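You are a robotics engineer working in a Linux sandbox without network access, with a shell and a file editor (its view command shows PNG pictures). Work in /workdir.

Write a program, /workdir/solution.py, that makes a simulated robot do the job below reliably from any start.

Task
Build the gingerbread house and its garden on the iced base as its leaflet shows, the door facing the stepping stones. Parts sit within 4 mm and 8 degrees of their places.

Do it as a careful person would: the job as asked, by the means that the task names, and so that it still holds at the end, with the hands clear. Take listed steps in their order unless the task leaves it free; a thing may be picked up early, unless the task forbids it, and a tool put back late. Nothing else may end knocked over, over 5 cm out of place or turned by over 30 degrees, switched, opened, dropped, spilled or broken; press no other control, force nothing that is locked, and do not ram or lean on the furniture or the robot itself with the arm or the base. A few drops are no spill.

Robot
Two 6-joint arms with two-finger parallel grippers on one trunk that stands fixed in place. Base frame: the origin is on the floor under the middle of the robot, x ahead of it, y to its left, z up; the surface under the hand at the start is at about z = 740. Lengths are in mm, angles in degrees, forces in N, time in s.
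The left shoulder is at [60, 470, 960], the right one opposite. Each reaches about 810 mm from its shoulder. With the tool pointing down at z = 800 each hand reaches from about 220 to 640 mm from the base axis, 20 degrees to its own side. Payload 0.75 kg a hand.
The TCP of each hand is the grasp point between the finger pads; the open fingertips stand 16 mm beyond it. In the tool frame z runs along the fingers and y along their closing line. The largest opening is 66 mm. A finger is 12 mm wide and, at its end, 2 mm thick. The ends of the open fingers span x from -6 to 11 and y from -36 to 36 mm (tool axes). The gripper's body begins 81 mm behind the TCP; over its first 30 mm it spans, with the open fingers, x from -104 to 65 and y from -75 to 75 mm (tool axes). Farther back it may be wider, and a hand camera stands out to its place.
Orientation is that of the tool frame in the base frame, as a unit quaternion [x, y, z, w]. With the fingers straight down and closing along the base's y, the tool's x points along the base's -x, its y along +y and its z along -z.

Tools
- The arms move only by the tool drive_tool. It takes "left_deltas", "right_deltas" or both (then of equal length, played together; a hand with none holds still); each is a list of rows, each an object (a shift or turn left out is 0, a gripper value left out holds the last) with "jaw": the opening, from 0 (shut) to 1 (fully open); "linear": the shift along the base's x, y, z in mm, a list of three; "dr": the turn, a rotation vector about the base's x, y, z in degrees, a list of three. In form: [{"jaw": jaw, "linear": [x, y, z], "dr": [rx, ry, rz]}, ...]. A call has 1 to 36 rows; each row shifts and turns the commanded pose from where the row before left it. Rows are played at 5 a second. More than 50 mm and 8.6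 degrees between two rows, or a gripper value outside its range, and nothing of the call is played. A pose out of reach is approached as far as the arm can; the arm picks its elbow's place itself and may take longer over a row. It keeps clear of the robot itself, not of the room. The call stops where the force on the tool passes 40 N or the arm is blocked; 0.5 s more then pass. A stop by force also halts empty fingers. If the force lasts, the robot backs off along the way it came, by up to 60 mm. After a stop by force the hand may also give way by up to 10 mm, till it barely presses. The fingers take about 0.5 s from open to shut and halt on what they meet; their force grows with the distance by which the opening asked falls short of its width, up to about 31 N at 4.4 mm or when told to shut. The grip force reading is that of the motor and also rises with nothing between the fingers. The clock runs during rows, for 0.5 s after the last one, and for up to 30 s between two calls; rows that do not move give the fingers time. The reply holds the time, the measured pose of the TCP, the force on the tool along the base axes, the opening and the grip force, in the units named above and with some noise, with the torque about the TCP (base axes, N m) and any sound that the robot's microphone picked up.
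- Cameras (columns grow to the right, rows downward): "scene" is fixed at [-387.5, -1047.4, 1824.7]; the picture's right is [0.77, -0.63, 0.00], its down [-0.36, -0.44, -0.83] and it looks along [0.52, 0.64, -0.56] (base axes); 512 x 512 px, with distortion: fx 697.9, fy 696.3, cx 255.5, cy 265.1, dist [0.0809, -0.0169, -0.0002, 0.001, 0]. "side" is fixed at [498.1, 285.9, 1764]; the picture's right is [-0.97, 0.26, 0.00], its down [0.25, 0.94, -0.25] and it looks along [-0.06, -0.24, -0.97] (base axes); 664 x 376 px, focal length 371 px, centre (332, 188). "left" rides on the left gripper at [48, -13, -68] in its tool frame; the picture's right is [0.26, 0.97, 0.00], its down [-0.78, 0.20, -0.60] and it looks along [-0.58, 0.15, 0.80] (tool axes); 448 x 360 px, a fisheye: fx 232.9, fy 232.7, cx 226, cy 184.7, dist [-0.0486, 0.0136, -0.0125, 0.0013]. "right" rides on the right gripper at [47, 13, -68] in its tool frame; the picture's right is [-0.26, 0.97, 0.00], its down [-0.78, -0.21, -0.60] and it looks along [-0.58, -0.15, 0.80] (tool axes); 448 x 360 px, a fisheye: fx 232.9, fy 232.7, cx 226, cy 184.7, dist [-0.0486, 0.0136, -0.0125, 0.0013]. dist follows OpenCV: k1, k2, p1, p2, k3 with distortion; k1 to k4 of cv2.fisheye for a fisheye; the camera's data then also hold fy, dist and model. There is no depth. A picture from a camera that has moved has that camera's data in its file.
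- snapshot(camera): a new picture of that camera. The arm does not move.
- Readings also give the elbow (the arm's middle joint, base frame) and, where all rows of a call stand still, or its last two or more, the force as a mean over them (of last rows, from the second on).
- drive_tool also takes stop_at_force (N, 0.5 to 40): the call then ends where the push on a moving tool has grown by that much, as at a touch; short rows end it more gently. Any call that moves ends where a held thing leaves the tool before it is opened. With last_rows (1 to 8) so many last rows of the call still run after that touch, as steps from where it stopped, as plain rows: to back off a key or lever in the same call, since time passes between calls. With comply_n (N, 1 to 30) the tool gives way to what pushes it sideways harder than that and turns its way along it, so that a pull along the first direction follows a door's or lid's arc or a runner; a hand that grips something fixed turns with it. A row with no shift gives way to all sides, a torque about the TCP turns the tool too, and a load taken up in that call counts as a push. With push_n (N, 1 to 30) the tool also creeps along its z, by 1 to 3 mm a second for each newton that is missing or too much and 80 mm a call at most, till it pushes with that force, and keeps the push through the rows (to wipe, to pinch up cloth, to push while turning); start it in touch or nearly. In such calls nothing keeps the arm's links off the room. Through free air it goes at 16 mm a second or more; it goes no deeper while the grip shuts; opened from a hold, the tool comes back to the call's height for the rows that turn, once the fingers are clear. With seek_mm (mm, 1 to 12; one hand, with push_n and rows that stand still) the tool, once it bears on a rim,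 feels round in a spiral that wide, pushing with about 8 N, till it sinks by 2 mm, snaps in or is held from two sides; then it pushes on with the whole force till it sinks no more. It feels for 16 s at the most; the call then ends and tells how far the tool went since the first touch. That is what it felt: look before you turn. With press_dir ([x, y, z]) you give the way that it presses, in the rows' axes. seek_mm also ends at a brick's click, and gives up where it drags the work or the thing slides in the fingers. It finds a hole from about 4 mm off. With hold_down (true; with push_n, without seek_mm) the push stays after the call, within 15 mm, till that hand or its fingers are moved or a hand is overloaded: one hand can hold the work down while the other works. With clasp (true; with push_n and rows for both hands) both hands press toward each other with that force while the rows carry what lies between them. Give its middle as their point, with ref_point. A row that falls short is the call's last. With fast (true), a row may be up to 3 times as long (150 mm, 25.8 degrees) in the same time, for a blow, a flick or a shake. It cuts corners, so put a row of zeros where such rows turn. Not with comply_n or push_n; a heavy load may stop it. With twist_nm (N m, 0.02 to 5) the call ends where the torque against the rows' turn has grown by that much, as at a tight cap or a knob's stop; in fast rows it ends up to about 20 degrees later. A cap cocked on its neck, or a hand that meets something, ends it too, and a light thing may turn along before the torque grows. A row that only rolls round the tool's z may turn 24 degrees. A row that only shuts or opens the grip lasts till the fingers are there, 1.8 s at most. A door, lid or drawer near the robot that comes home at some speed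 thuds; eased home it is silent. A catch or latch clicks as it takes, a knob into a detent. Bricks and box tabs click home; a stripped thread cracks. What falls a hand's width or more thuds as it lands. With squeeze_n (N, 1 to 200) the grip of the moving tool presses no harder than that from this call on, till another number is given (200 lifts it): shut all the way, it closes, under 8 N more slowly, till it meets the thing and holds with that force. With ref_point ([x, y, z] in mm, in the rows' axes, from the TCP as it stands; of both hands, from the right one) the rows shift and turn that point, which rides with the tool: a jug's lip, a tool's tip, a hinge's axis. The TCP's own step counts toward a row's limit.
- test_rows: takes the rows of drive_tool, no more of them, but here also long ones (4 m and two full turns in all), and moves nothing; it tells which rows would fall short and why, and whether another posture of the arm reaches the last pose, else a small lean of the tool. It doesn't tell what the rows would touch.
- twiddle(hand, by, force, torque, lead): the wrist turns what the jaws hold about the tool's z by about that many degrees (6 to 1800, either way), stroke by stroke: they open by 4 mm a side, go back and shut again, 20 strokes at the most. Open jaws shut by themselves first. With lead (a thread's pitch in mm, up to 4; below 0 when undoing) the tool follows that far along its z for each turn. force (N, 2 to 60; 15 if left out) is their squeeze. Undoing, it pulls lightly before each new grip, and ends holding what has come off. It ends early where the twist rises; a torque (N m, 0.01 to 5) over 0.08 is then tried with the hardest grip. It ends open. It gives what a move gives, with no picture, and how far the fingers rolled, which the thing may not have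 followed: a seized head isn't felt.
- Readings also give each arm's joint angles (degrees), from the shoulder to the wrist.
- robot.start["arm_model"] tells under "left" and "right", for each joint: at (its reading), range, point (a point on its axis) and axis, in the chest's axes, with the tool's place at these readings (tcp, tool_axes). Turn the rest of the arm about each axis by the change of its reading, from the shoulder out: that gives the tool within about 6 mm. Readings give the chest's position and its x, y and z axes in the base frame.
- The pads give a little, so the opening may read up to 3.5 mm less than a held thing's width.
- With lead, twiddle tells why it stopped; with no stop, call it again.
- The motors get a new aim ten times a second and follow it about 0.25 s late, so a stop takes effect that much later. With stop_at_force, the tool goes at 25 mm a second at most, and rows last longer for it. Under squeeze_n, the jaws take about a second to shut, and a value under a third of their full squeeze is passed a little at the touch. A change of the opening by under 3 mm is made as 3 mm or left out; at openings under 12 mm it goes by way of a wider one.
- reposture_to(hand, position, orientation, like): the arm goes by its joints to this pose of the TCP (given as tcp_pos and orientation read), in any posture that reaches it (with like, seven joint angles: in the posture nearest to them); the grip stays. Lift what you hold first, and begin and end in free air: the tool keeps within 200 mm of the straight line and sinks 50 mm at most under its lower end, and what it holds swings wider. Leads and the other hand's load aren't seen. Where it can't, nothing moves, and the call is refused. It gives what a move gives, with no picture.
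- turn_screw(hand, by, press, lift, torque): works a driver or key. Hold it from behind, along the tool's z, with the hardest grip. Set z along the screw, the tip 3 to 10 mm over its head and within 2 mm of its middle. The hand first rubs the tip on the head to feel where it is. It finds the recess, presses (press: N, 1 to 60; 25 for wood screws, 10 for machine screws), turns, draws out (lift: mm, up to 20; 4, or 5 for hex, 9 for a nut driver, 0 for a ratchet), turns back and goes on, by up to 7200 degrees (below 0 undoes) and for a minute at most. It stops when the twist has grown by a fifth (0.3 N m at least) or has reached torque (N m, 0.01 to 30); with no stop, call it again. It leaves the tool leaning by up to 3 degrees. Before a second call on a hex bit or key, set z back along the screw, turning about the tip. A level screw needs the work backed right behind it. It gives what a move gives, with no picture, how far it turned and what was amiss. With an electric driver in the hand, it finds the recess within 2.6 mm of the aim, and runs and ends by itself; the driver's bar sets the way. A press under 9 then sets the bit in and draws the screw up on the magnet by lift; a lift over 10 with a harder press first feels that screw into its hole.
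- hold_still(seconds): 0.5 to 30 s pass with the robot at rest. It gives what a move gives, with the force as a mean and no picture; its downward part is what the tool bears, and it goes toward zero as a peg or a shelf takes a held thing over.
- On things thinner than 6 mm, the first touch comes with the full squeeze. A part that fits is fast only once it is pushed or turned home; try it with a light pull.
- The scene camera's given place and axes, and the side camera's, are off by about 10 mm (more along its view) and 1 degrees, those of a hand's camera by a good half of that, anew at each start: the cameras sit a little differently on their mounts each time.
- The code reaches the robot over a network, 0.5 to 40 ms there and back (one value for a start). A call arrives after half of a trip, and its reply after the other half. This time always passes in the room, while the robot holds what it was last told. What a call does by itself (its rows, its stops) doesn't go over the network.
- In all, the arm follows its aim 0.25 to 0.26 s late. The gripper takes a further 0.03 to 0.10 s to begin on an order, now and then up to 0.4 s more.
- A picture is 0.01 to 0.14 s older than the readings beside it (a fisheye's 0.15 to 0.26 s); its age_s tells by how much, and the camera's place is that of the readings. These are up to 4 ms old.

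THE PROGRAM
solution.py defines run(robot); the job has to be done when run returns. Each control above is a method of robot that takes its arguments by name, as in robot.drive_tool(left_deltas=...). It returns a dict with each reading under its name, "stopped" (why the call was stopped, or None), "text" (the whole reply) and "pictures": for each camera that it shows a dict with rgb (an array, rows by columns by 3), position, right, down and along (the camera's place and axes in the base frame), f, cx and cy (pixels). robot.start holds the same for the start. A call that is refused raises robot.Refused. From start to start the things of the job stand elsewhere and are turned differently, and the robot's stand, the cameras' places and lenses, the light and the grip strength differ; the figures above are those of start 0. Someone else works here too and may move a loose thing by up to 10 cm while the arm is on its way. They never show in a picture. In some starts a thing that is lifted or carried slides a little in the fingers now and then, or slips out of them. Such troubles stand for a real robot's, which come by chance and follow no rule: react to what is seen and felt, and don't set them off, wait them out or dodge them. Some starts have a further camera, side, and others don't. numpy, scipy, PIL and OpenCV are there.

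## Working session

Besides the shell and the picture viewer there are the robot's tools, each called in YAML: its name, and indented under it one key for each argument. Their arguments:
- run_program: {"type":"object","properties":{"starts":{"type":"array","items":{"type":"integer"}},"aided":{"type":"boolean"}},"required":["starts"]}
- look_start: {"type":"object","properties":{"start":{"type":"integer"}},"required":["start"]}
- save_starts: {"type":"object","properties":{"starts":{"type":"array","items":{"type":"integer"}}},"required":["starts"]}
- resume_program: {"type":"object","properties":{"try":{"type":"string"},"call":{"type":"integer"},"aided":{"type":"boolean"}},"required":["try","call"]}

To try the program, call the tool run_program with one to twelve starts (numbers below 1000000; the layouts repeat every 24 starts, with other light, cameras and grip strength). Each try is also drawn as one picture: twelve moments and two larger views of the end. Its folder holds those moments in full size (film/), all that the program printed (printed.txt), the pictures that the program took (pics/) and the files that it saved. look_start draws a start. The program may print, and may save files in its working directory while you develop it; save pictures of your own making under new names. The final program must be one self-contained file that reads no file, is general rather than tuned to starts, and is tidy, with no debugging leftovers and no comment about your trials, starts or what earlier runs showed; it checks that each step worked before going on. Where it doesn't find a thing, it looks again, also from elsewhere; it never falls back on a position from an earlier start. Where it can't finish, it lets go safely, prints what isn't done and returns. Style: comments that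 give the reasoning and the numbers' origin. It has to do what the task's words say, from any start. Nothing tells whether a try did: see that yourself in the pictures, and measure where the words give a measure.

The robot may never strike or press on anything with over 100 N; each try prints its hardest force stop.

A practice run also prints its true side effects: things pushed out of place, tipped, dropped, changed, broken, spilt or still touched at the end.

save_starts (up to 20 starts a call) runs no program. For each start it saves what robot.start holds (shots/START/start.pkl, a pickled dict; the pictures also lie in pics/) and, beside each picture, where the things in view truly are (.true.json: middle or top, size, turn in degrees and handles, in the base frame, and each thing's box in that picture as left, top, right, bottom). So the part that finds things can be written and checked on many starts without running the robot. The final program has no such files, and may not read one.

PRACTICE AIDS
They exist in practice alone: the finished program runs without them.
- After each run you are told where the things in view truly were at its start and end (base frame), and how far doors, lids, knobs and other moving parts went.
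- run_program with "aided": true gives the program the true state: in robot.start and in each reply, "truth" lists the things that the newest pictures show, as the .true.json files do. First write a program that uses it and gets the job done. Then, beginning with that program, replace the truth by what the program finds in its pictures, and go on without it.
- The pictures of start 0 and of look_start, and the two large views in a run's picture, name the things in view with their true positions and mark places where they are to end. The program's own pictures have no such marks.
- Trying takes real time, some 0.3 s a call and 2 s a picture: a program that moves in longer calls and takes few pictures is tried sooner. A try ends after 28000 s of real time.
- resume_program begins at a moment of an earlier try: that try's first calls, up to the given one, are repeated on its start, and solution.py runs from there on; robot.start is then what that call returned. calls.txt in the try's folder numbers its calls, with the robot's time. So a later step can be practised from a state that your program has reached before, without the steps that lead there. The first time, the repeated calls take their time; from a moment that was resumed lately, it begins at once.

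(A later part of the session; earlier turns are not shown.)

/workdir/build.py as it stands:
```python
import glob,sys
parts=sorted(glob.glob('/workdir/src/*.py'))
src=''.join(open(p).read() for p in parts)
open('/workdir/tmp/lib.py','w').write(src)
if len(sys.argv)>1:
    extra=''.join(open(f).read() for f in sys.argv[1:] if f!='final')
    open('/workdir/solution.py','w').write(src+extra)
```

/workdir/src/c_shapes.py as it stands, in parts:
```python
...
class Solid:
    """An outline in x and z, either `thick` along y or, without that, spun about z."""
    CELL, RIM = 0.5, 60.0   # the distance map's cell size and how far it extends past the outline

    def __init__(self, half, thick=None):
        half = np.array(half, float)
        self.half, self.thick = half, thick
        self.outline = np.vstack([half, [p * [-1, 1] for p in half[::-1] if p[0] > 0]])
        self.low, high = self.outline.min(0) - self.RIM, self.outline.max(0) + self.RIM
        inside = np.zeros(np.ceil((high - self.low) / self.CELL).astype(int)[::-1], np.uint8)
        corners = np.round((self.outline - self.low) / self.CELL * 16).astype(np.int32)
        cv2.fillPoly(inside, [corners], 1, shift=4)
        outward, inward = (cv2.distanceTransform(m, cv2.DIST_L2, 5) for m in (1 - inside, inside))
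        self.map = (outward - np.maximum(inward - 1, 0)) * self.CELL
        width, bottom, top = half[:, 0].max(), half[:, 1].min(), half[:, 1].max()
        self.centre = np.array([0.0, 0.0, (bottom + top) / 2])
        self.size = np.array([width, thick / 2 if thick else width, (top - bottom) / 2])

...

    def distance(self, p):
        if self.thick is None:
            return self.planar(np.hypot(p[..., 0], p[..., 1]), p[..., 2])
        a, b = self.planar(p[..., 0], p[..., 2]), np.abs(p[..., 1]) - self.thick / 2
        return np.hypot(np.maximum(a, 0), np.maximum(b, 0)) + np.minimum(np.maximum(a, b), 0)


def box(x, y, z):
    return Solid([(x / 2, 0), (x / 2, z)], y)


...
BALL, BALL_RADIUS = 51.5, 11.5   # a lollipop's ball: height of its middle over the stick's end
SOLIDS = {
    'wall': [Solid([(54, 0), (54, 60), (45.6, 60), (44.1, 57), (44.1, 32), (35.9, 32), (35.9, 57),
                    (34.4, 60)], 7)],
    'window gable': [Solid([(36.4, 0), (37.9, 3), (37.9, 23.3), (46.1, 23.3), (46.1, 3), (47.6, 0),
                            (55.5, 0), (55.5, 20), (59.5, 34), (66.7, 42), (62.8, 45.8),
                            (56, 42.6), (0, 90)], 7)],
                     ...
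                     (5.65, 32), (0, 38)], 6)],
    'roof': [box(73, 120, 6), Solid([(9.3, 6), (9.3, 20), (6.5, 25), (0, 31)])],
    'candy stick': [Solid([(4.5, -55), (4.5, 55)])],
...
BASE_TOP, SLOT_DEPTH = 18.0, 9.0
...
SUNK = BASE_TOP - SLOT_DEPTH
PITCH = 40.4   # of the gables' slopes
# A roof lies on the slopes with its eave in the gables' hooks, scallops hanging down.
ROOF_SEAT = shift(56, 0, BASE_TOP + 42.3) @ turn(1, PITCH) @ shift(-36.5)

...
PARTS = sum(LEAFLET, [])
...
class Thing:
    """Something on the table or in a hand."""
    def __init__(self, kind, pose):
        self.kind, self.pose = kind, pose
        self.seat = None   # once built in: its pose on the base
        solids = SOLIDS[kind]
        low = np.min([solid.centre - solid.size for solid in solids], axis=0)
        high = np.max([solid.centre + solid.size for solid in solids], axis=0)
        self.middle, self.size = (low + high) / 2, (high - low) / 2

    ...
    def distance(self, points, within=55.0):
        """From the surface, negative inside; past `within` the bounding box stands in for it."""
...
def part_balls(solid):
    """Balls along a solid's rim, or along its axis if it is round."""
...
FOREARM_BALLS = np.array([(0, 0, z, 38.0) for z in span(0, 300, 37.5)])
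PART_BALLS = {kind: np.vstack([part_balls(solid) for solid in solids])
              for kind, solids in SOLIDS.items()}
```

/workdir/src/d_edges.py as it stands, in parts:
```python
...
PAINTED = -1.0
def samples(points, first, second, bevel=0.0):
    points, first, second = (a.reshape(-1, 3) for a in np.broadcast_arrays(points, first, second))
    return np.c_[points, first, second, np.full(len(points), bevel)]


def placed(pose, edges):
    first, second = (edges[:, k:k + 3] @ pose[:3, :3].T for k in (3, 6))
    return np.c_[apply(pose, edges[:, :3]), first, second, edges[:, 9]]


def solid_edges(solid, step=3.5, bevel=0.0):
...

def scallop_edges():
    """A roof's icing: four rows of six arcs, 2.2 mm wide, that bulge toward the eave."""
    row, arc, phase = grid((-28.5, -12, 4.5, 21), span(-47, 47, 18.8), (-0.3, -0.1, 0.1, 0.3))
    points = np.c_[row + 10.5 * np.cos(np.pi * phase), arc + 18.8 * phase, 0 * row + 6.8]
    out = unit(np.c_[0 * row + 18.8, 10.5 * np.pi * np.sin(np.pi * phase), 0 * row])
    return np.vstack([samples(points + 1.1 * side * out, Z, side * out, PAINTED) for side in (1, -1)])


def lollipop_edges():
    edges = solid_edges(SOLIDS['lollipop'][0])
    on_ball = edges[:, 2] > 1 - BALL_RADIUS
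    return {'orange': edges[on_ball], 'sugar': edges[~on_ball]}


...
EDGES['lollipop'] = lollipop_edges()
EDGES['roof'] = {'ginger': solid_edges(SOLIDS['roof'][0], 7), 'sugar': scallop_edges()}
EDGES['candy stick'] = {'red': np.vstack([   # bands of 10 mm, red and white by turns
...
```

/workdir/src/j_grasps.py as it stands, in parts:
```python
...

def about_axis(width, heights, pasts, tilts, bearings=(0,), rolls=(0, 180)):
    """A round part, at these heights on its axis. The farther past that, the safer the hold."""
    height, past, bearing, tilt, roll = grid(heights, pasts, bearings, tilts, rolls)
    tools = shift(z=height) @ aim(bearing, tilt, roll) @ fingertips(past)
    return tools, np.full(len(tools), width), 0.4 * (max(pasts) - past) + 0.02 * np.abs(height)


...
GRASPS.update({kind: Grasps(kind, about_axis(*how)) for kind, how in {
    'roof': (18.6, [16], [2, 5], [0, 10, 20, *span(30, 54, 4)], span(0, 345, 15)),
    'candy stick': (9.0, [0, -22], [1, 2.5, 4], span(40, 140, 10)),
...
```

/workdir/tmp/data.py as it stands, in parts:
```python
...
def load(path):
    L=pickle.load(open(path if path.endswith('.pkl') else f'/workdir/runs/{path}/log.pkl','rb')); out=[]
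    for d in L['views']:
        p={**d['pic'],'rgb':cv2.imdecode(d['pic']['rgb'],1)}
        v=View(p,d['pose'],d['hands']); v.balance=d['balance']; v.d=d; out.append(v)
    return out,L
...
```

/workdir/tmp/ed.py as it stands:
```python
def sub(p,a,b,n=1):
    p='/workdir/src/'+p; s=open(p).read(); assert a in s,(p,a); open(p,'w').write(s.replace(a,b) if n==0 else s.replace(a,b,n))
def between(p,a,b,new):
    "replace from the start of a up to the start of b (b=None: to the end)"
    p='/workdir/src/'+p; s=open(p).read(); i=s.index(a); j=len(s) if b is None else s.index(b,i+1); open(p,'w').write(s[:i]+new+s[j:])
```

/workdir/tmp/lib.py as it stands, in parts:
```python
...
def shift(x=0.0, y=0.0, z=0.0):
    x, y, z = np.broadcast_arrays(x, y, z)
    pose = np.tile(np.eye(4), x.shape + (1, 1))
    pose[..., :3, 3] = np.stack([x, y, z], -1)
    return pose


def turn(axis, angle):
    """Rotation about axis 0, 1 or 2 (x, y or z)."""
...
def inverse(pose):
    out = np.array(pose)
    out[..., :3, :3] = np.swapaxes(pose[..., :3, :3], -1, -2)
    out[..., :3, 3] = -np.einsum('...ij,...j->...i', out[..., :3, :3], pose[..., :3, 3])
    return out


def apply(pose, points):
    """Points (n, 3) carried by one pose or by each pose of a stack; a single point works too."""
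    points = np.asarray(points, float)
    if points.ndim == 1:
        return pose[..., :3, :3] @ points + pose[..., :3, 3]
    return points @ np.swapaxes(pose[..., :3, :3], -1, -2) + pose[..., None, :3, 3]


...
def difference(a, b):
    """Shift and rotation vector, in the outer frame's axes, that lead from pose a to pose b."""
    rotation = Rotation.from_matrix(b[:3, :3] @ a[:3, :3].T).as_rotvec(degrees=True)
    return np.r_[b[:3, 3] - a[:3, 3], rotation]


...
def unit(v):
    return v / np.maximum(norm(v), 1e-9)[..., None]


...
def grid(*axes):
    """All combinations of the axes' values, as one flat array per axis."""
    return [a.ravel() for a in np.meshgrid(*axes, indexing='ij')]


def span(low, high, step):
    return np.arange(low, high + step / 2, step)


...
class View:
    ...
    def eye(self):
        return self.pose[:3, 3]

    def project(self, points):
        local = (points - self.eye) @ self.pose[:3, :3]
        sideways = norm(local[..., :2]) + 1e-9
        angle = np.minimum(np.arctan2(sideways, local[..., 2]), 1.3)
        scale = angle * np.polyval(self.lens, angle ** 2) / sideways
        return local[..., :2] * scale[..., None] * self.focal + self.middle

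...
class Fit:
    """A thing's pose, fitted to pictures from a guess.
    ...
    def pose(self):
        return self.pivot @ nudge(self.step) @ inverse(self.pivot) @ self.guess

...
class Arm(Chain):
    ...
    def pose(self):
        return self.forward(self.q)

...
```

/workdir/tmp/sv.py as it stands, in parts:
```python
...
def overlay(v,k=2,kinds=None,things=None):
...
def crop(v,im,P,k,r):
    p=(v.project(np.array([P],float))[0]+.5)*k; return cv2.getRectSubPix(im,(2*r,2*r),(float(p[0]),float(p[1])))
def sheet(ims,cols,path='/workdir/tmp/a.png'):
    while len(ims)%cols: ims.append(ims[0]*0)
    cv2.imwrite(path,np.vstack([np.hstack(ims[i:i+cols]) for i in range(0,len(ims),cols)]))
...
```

View /workdir/tmp/a.png

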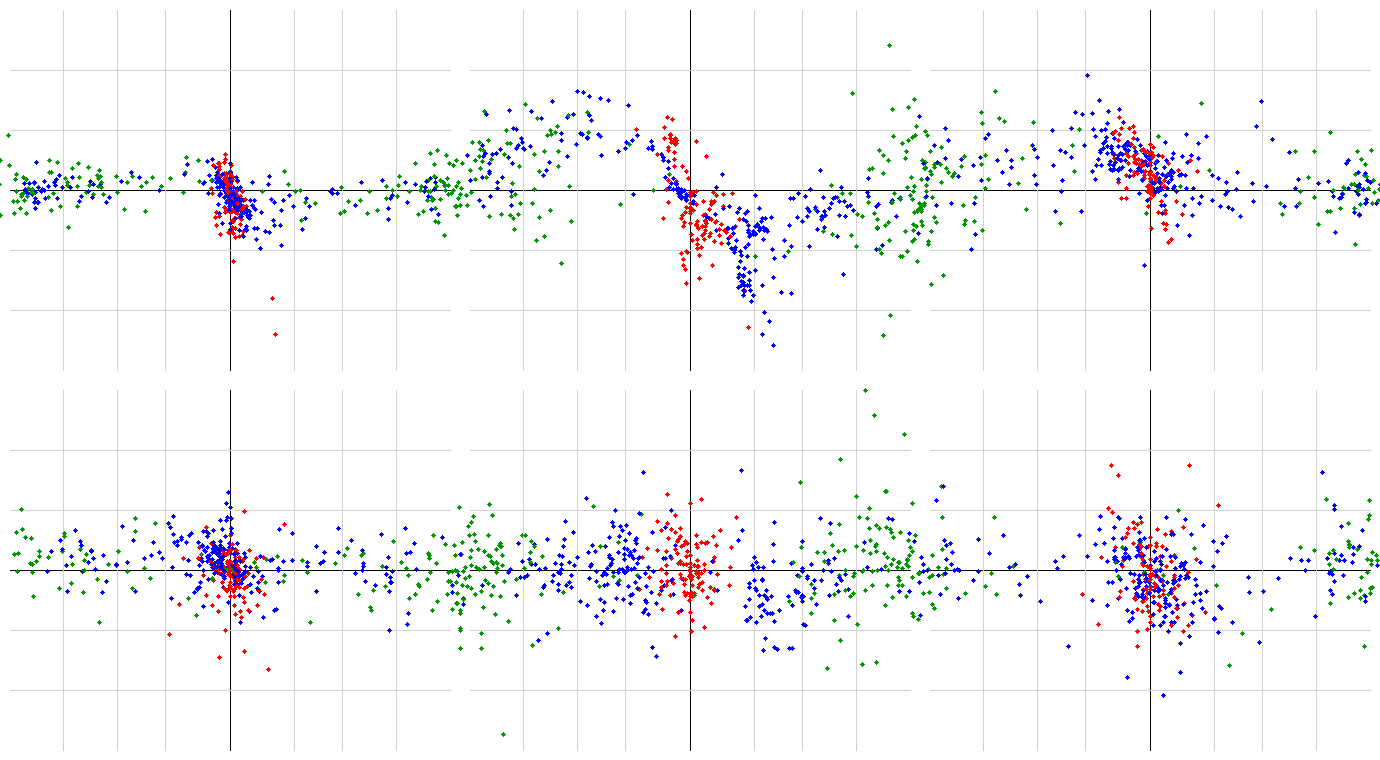

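```bash
cd /workdir/tmp; cat > p1.py <<'EOF'
from ed import *
sub('c_shapes.py','''    """An outline in x and z, either `thick` along y or, without that, spun about z."""''','''    """An outline in x and z, either `thick` along y or else spun about z; its origin is `at`."""''')
sub('c_shapes.py','''    def __init__(self, half, thick=None):
        half = np.array(half, float)
        self.half, self.thick = half, thick
''','''    def __init__(self, half, thick=None, at=(0, 0, 0)):
        half = np.array(half, float)
        self.half, self.thick, self.at = half, thick, np.array(at, float)
''')
sub('c_shapes.py','self.centre = np.array([0.0, 0.0, (bottom + top) / 2])','self.centre = self.at + (bottom + top) / 2 * Z')
sub('c_shapes.py','''    def distance(self, p):
''','''    def distance(self, p):
        p = p - self.at
''')
sub('c_shapes.py','''def box(x, y, z):
    return Solid([(x / 2, 0), (x / 2, z)], y)''','''def box(x, y, z, at=(0, 0, 0)):
    return Solid([(x / 2, 0), (x / 2, z)], y, at)''')
sub('c_shapes.py',"""    'roof': [box(73, 120, 6), Solid([(9.3, 6), (9.3, 20), (6.5, 25), (0, 31)])],""","""    # A roof's plate, the pad under it that fits between the gables, and the meringue on top.
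    'roof': [box(73, 120, 5.5, 3 * Z), box(50, 69, 3),
             Solid([(9.4, 8), (9.6, 20), (6.6, 25.3), (0, 31)], at=KNOB)],""")
sub('c_shapes.py',"SOLIDS = {\n","KNOB = -6 * X\nSOLIDS = {\n")
sub('c_shapes.py','shift(56, 0, BASE_TOP + 42.3) @ turn(1, PITCH) @ shift(-36.5)','shift(56, 0, BASE_TOP + 42.6) @ turn(1, PITCH) @ shift(-36.5, 0, -3)')
sub('c_shapes.py','PITCH = 40.4','PITCH = 40.2')
sub('c_shapes.py','np.vstack([part_balls(solid) for solid in solids])','np.vstack([part_balls(solid) + [*solid.at, 0] for solid in solids])')
between('d_edges.py','def scallop_edges','def lollipop_edges','''def roof_edges():
    """The plate, the meringue, and four rows of six arcs of icing that bulge toward the eave."""
    plate, _, knob = SOLIDS['roof']
    row, arc, phase = grid(span(-27.8, 20.2, 16), 18.33 * span(-2.5, 2.5, 1),
                           (-0.35, -0.12, 0.12, 0.35))
    points = np.c_[row + 9.6 * np.cos(np.pi * phase), arc + 18.33 * phase, 0 * row + 8.8]
    out = unit(np.c_[0 * row + 18.33, 9.6 * np.pi * np.sin(np.pi * phase), 0 * row])
    icing = np.vstack([samples(points + 1.3 * side * out, Z, side * out, PAINTED)
                       for side in (1, -1)] + [placed(shift(*KNOB), solid_edges(knob, 4.4))])
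    return {'ginger': placed(shift(*plate.at), solid_edges(plate, 7, 0.6)),
            'sugar': icing[knob.distance(icing[:, :3] + 0.5 * icing[:, 3:6]) > -0.2]}


''')
sub('d_edges.py',"{'ginger': solid_edges(SOLIDS['roof'][0], 7), 'sugar': scallop_edges()}","roof_edges()")
sub('j_grasps.py','''def about_axis(width, heights, pasts, tilts, bearings=(0,), rolls=(0, 180)):''','''def about_axis(width, heights, pasts, tilts, bearings=(0,), rolls=(0, 180), axis=(0, 0, 0)):''')
sub('j_grasps.py','tools = shift(z=height) @ aim','tools = shift(*axis[:2], height) @ aim')
sub('j_grasps.py',"(18.6, [16], [2, 5], [0, 10, 20, *span(30, 54, 4)], span(0, 345, 15)),","(19.0, [17], [2, 5], [0, 10, 20, *span(30, 54, 4)], span(0, 345, 15), (0, 180), KNOB),")
EOF
python3 p1.py; cd ..; python3 build.py; cd tmp; cat > t4.py <<'EOF'
from tune import *
V,L=load('022_start17'); ims=[]
for a,b in ((82,83),(84,85),(86,87)):
    vs=[V[a],V[b]]; T=[Thing(k,p) for k,p,_,_ in vs[1].d['things']]; t=[x for x,d in zip(T,vs[1].d['things']) if x.kind=='roof' and (d[2] or d[3])][0]; O=[o for o in T if o is not t]
    for v in vs:
        f=Fit('base',T[0].pose,[v],[.7,.7,.7,.15,.15,.15],T[1:]); v.pose=T[0].pose@inverse(f.pose)@v.pose
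    f=Fit('roof',t.pose,vs,[4,4,4,4,4,4],O,shift(*t.centre)); f=Fit('roof',f.pose,vs,[1,1,1,1,1,1],O,shift(*t.centre)); t.pose=f.pose
    print(f.match,f.count,difference(np.eye(4),inverse(T[0].pose@PARTS[4][1])@f.pose),[(x['centre'],x['yaw']) for x in vs[1].d['truth'] if 'roof' in x['name']],t.centre)
    if a<86:
      for v in vs:
        im=overlay(v,3.4,things=T); 
        if v is vs[1]:
            s=SOLIDS['roof'][1]; P=apply(t.pose,np.transpose(grid((-25,25),(-34.5,34.5),(0,))))
            for p in v.project(P): cv2.circle(im,tuple(np.int32((p+.5)*3.4)),3,(0,0,255),-1)
        ims.append(crop(v,im,t.centre,3.4,330))
sheet(ims,2)
EOF
python3 t4.py
```

```text
0.4321014408774564 203 [-10.98  -3.92  13.66   1.95  -1.08   6.07] [([381.0, 55.0, 853.0], -86.0), ([658.0, -200.0, 755.0], 0.0)] [386.39  51.   851.76]
0.42012700403285264 201 [-2.73 -0.86  3.37  2.62 -0.82  3.5 ] [([384.0, 55.0, 838.0], -90.0), ([658.0, -200.0, 755.0], 0.0)] [389.36  51.29 838.53]
0.7978596411385509 258 [ 2.55 -1.31  2.2   0.34 -0.52 -0.55] [([385.0, 52.0, 833.0], -92.0), ([658.0, -200.0, 755.0], 0.0)] [389.24  48.22 834.21]
```

View /workdir/tmp/a.png

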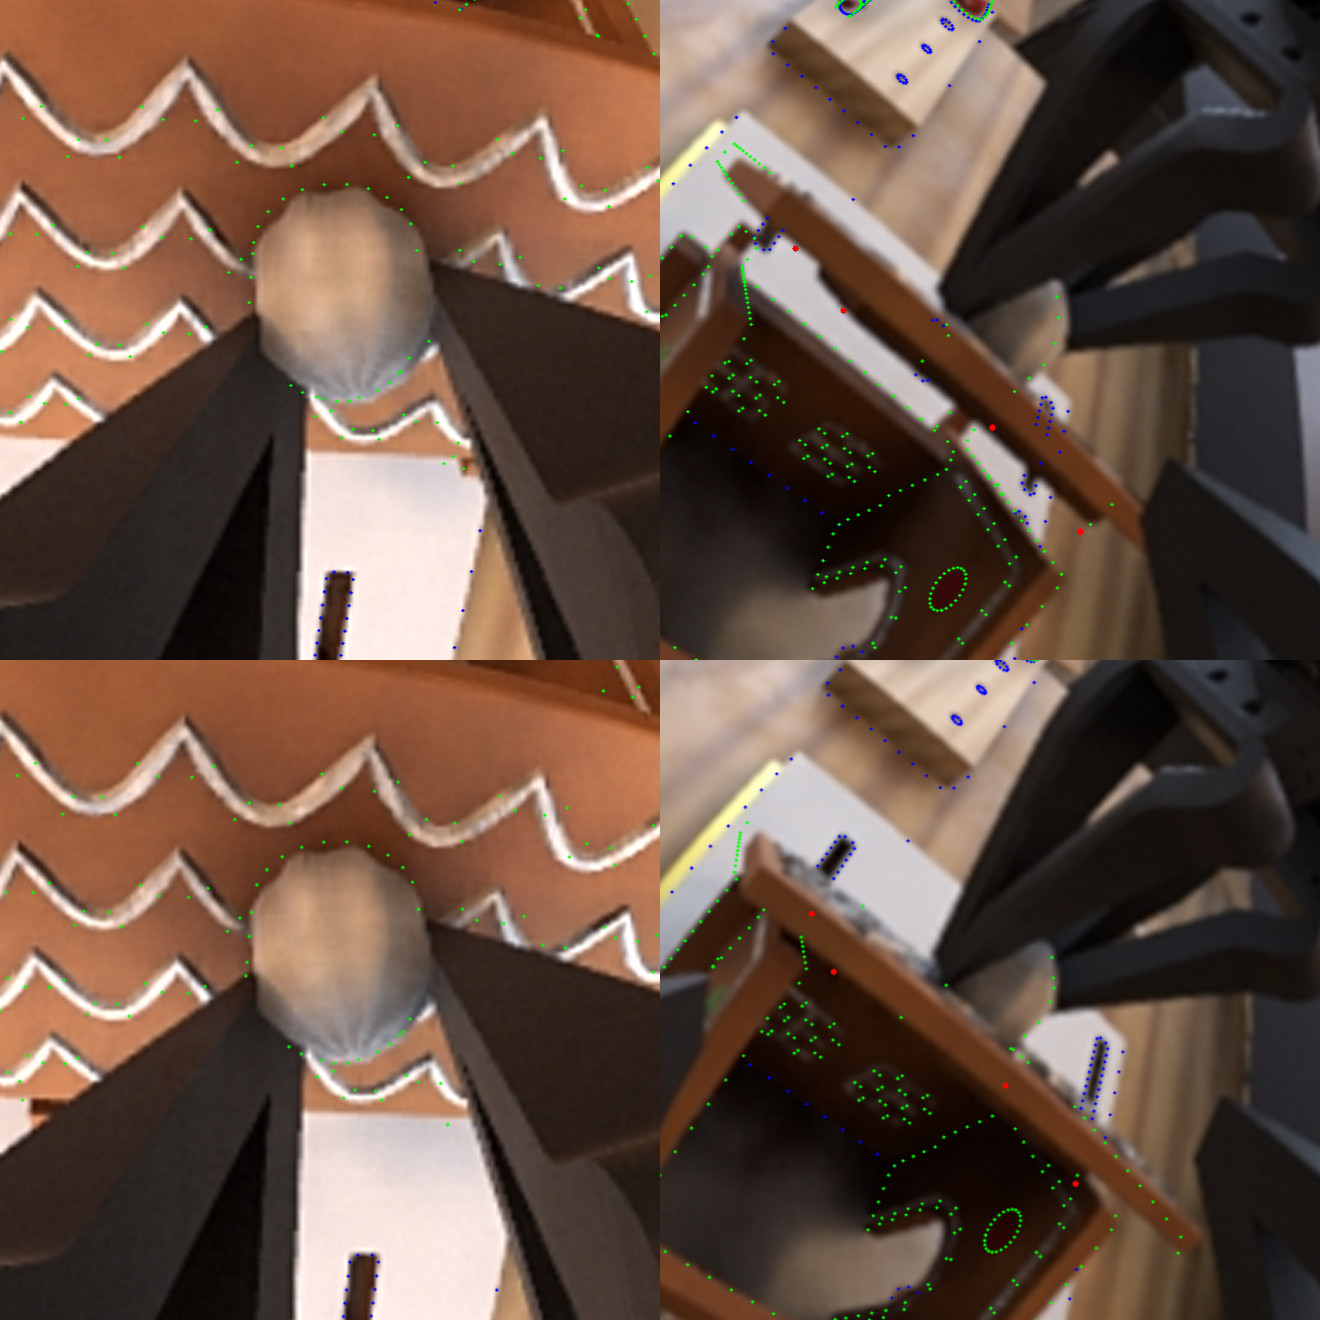

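```bash
cd /workdir; wc -l src/*.py; ls tmp runs | head -120
```

```text
 CAL.pkl world is shifted (-4,-3,-.6) from truth (gauge), otherwise the constant-offset model holds globally.
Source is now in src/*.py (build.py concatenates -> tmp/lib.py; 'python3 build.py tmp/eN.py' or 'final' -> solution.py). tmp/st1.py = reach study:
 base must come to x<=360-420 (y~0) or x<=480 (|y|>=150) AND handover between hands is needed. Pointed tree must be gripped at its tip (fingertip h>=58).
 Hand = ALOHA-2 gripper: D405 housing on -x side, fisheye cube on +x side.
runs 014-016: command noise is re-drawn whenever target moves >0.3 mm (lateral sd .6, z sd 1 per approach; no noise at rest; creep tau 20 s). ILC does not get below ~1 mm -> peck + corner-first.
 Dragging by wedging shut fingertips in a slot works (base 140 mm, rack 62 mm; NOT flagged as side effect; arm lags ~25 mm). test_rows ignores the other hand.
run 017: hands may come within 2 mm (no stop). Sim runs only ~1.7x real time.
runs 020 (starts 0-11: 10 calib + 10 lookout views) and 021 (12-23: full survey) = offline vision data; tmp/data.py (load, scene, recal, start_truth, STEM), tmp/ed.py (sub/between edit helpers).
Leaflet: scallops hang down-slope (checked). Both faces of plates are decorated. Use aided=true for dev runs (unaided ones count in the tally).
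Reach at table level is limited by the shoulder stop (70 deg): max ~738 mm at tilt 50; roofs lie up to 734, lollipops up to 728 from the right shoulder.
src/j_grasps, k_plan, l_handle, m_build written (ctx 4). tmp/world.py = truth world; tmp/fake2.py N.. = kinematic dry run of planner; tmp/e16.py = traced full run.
   124 src/a_maths.py
    72 src/b_kin.py
   202 src/c_shapes.py
   145 src/d_edges.py
   301 src/e_vision.py
   140 src/f_arm.py
   184 src/g_bench.py
    58 src/h_calibrate.py
   187 src/i_survey.py
    84 src/j_grasps.py
   295 src/k_plan.py
   202 src/l_handle.py
    74 src/m_build.py
  2068 total
runs:
003_start0
004_start0
005_start0
005_start10
005_start9
006_start0
007_start0
008_start0
009_start1
009_start2
010_start2
011_start2
012_start2
013_start2
014_start0
015_start0
016_start0
017_start0
018_start0
018_start1
018_start2
018_start3
019_start0
020_start0
020_start1
020_start10
020_start11
020_start2
020_start3
020_start4
020_start5
020_start6
020_start7
020_start8
020_start9
021_start12
021_start13
021_start14
021_start15
021_start16
021_start17
021_start18
021_start19
021_start20
021_start21
021_start22
021_start23
022_start13
022_start14
022_start17
022_start20

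tmp:
CAL.pkl
D.pkl
RC.pkl
S.pkl
a.png
a.txt
all0.png
all1.png
an6.py
an6b.py
an6c.py
an6d.py
an8.py
an9.py
b.png
b.txt
ba.py
ba2.py
ba3.py
c1.py
c2.py
c3.py
cal0.py
cam.py
chk.py
chk2.py
d1.py
d10.py
d11.py
d2.py
d3.py
d4.py
d5.py
d6.py
d7.py
d8.py
d9.py
data.py
dbg.py
e1.py
e10.py
e11.py
e12.py
e13.py
e14.py
e15.py
e16.py
e2.py
e3.py
e4.py
e5.py
e6.py
e7.py
e8.py
e9.py
e9b.py
ed.py
est.py
ev.py
ex.py
fake.py
fake2.py
fr.py
g1.py
g2.py
kfit.py
```

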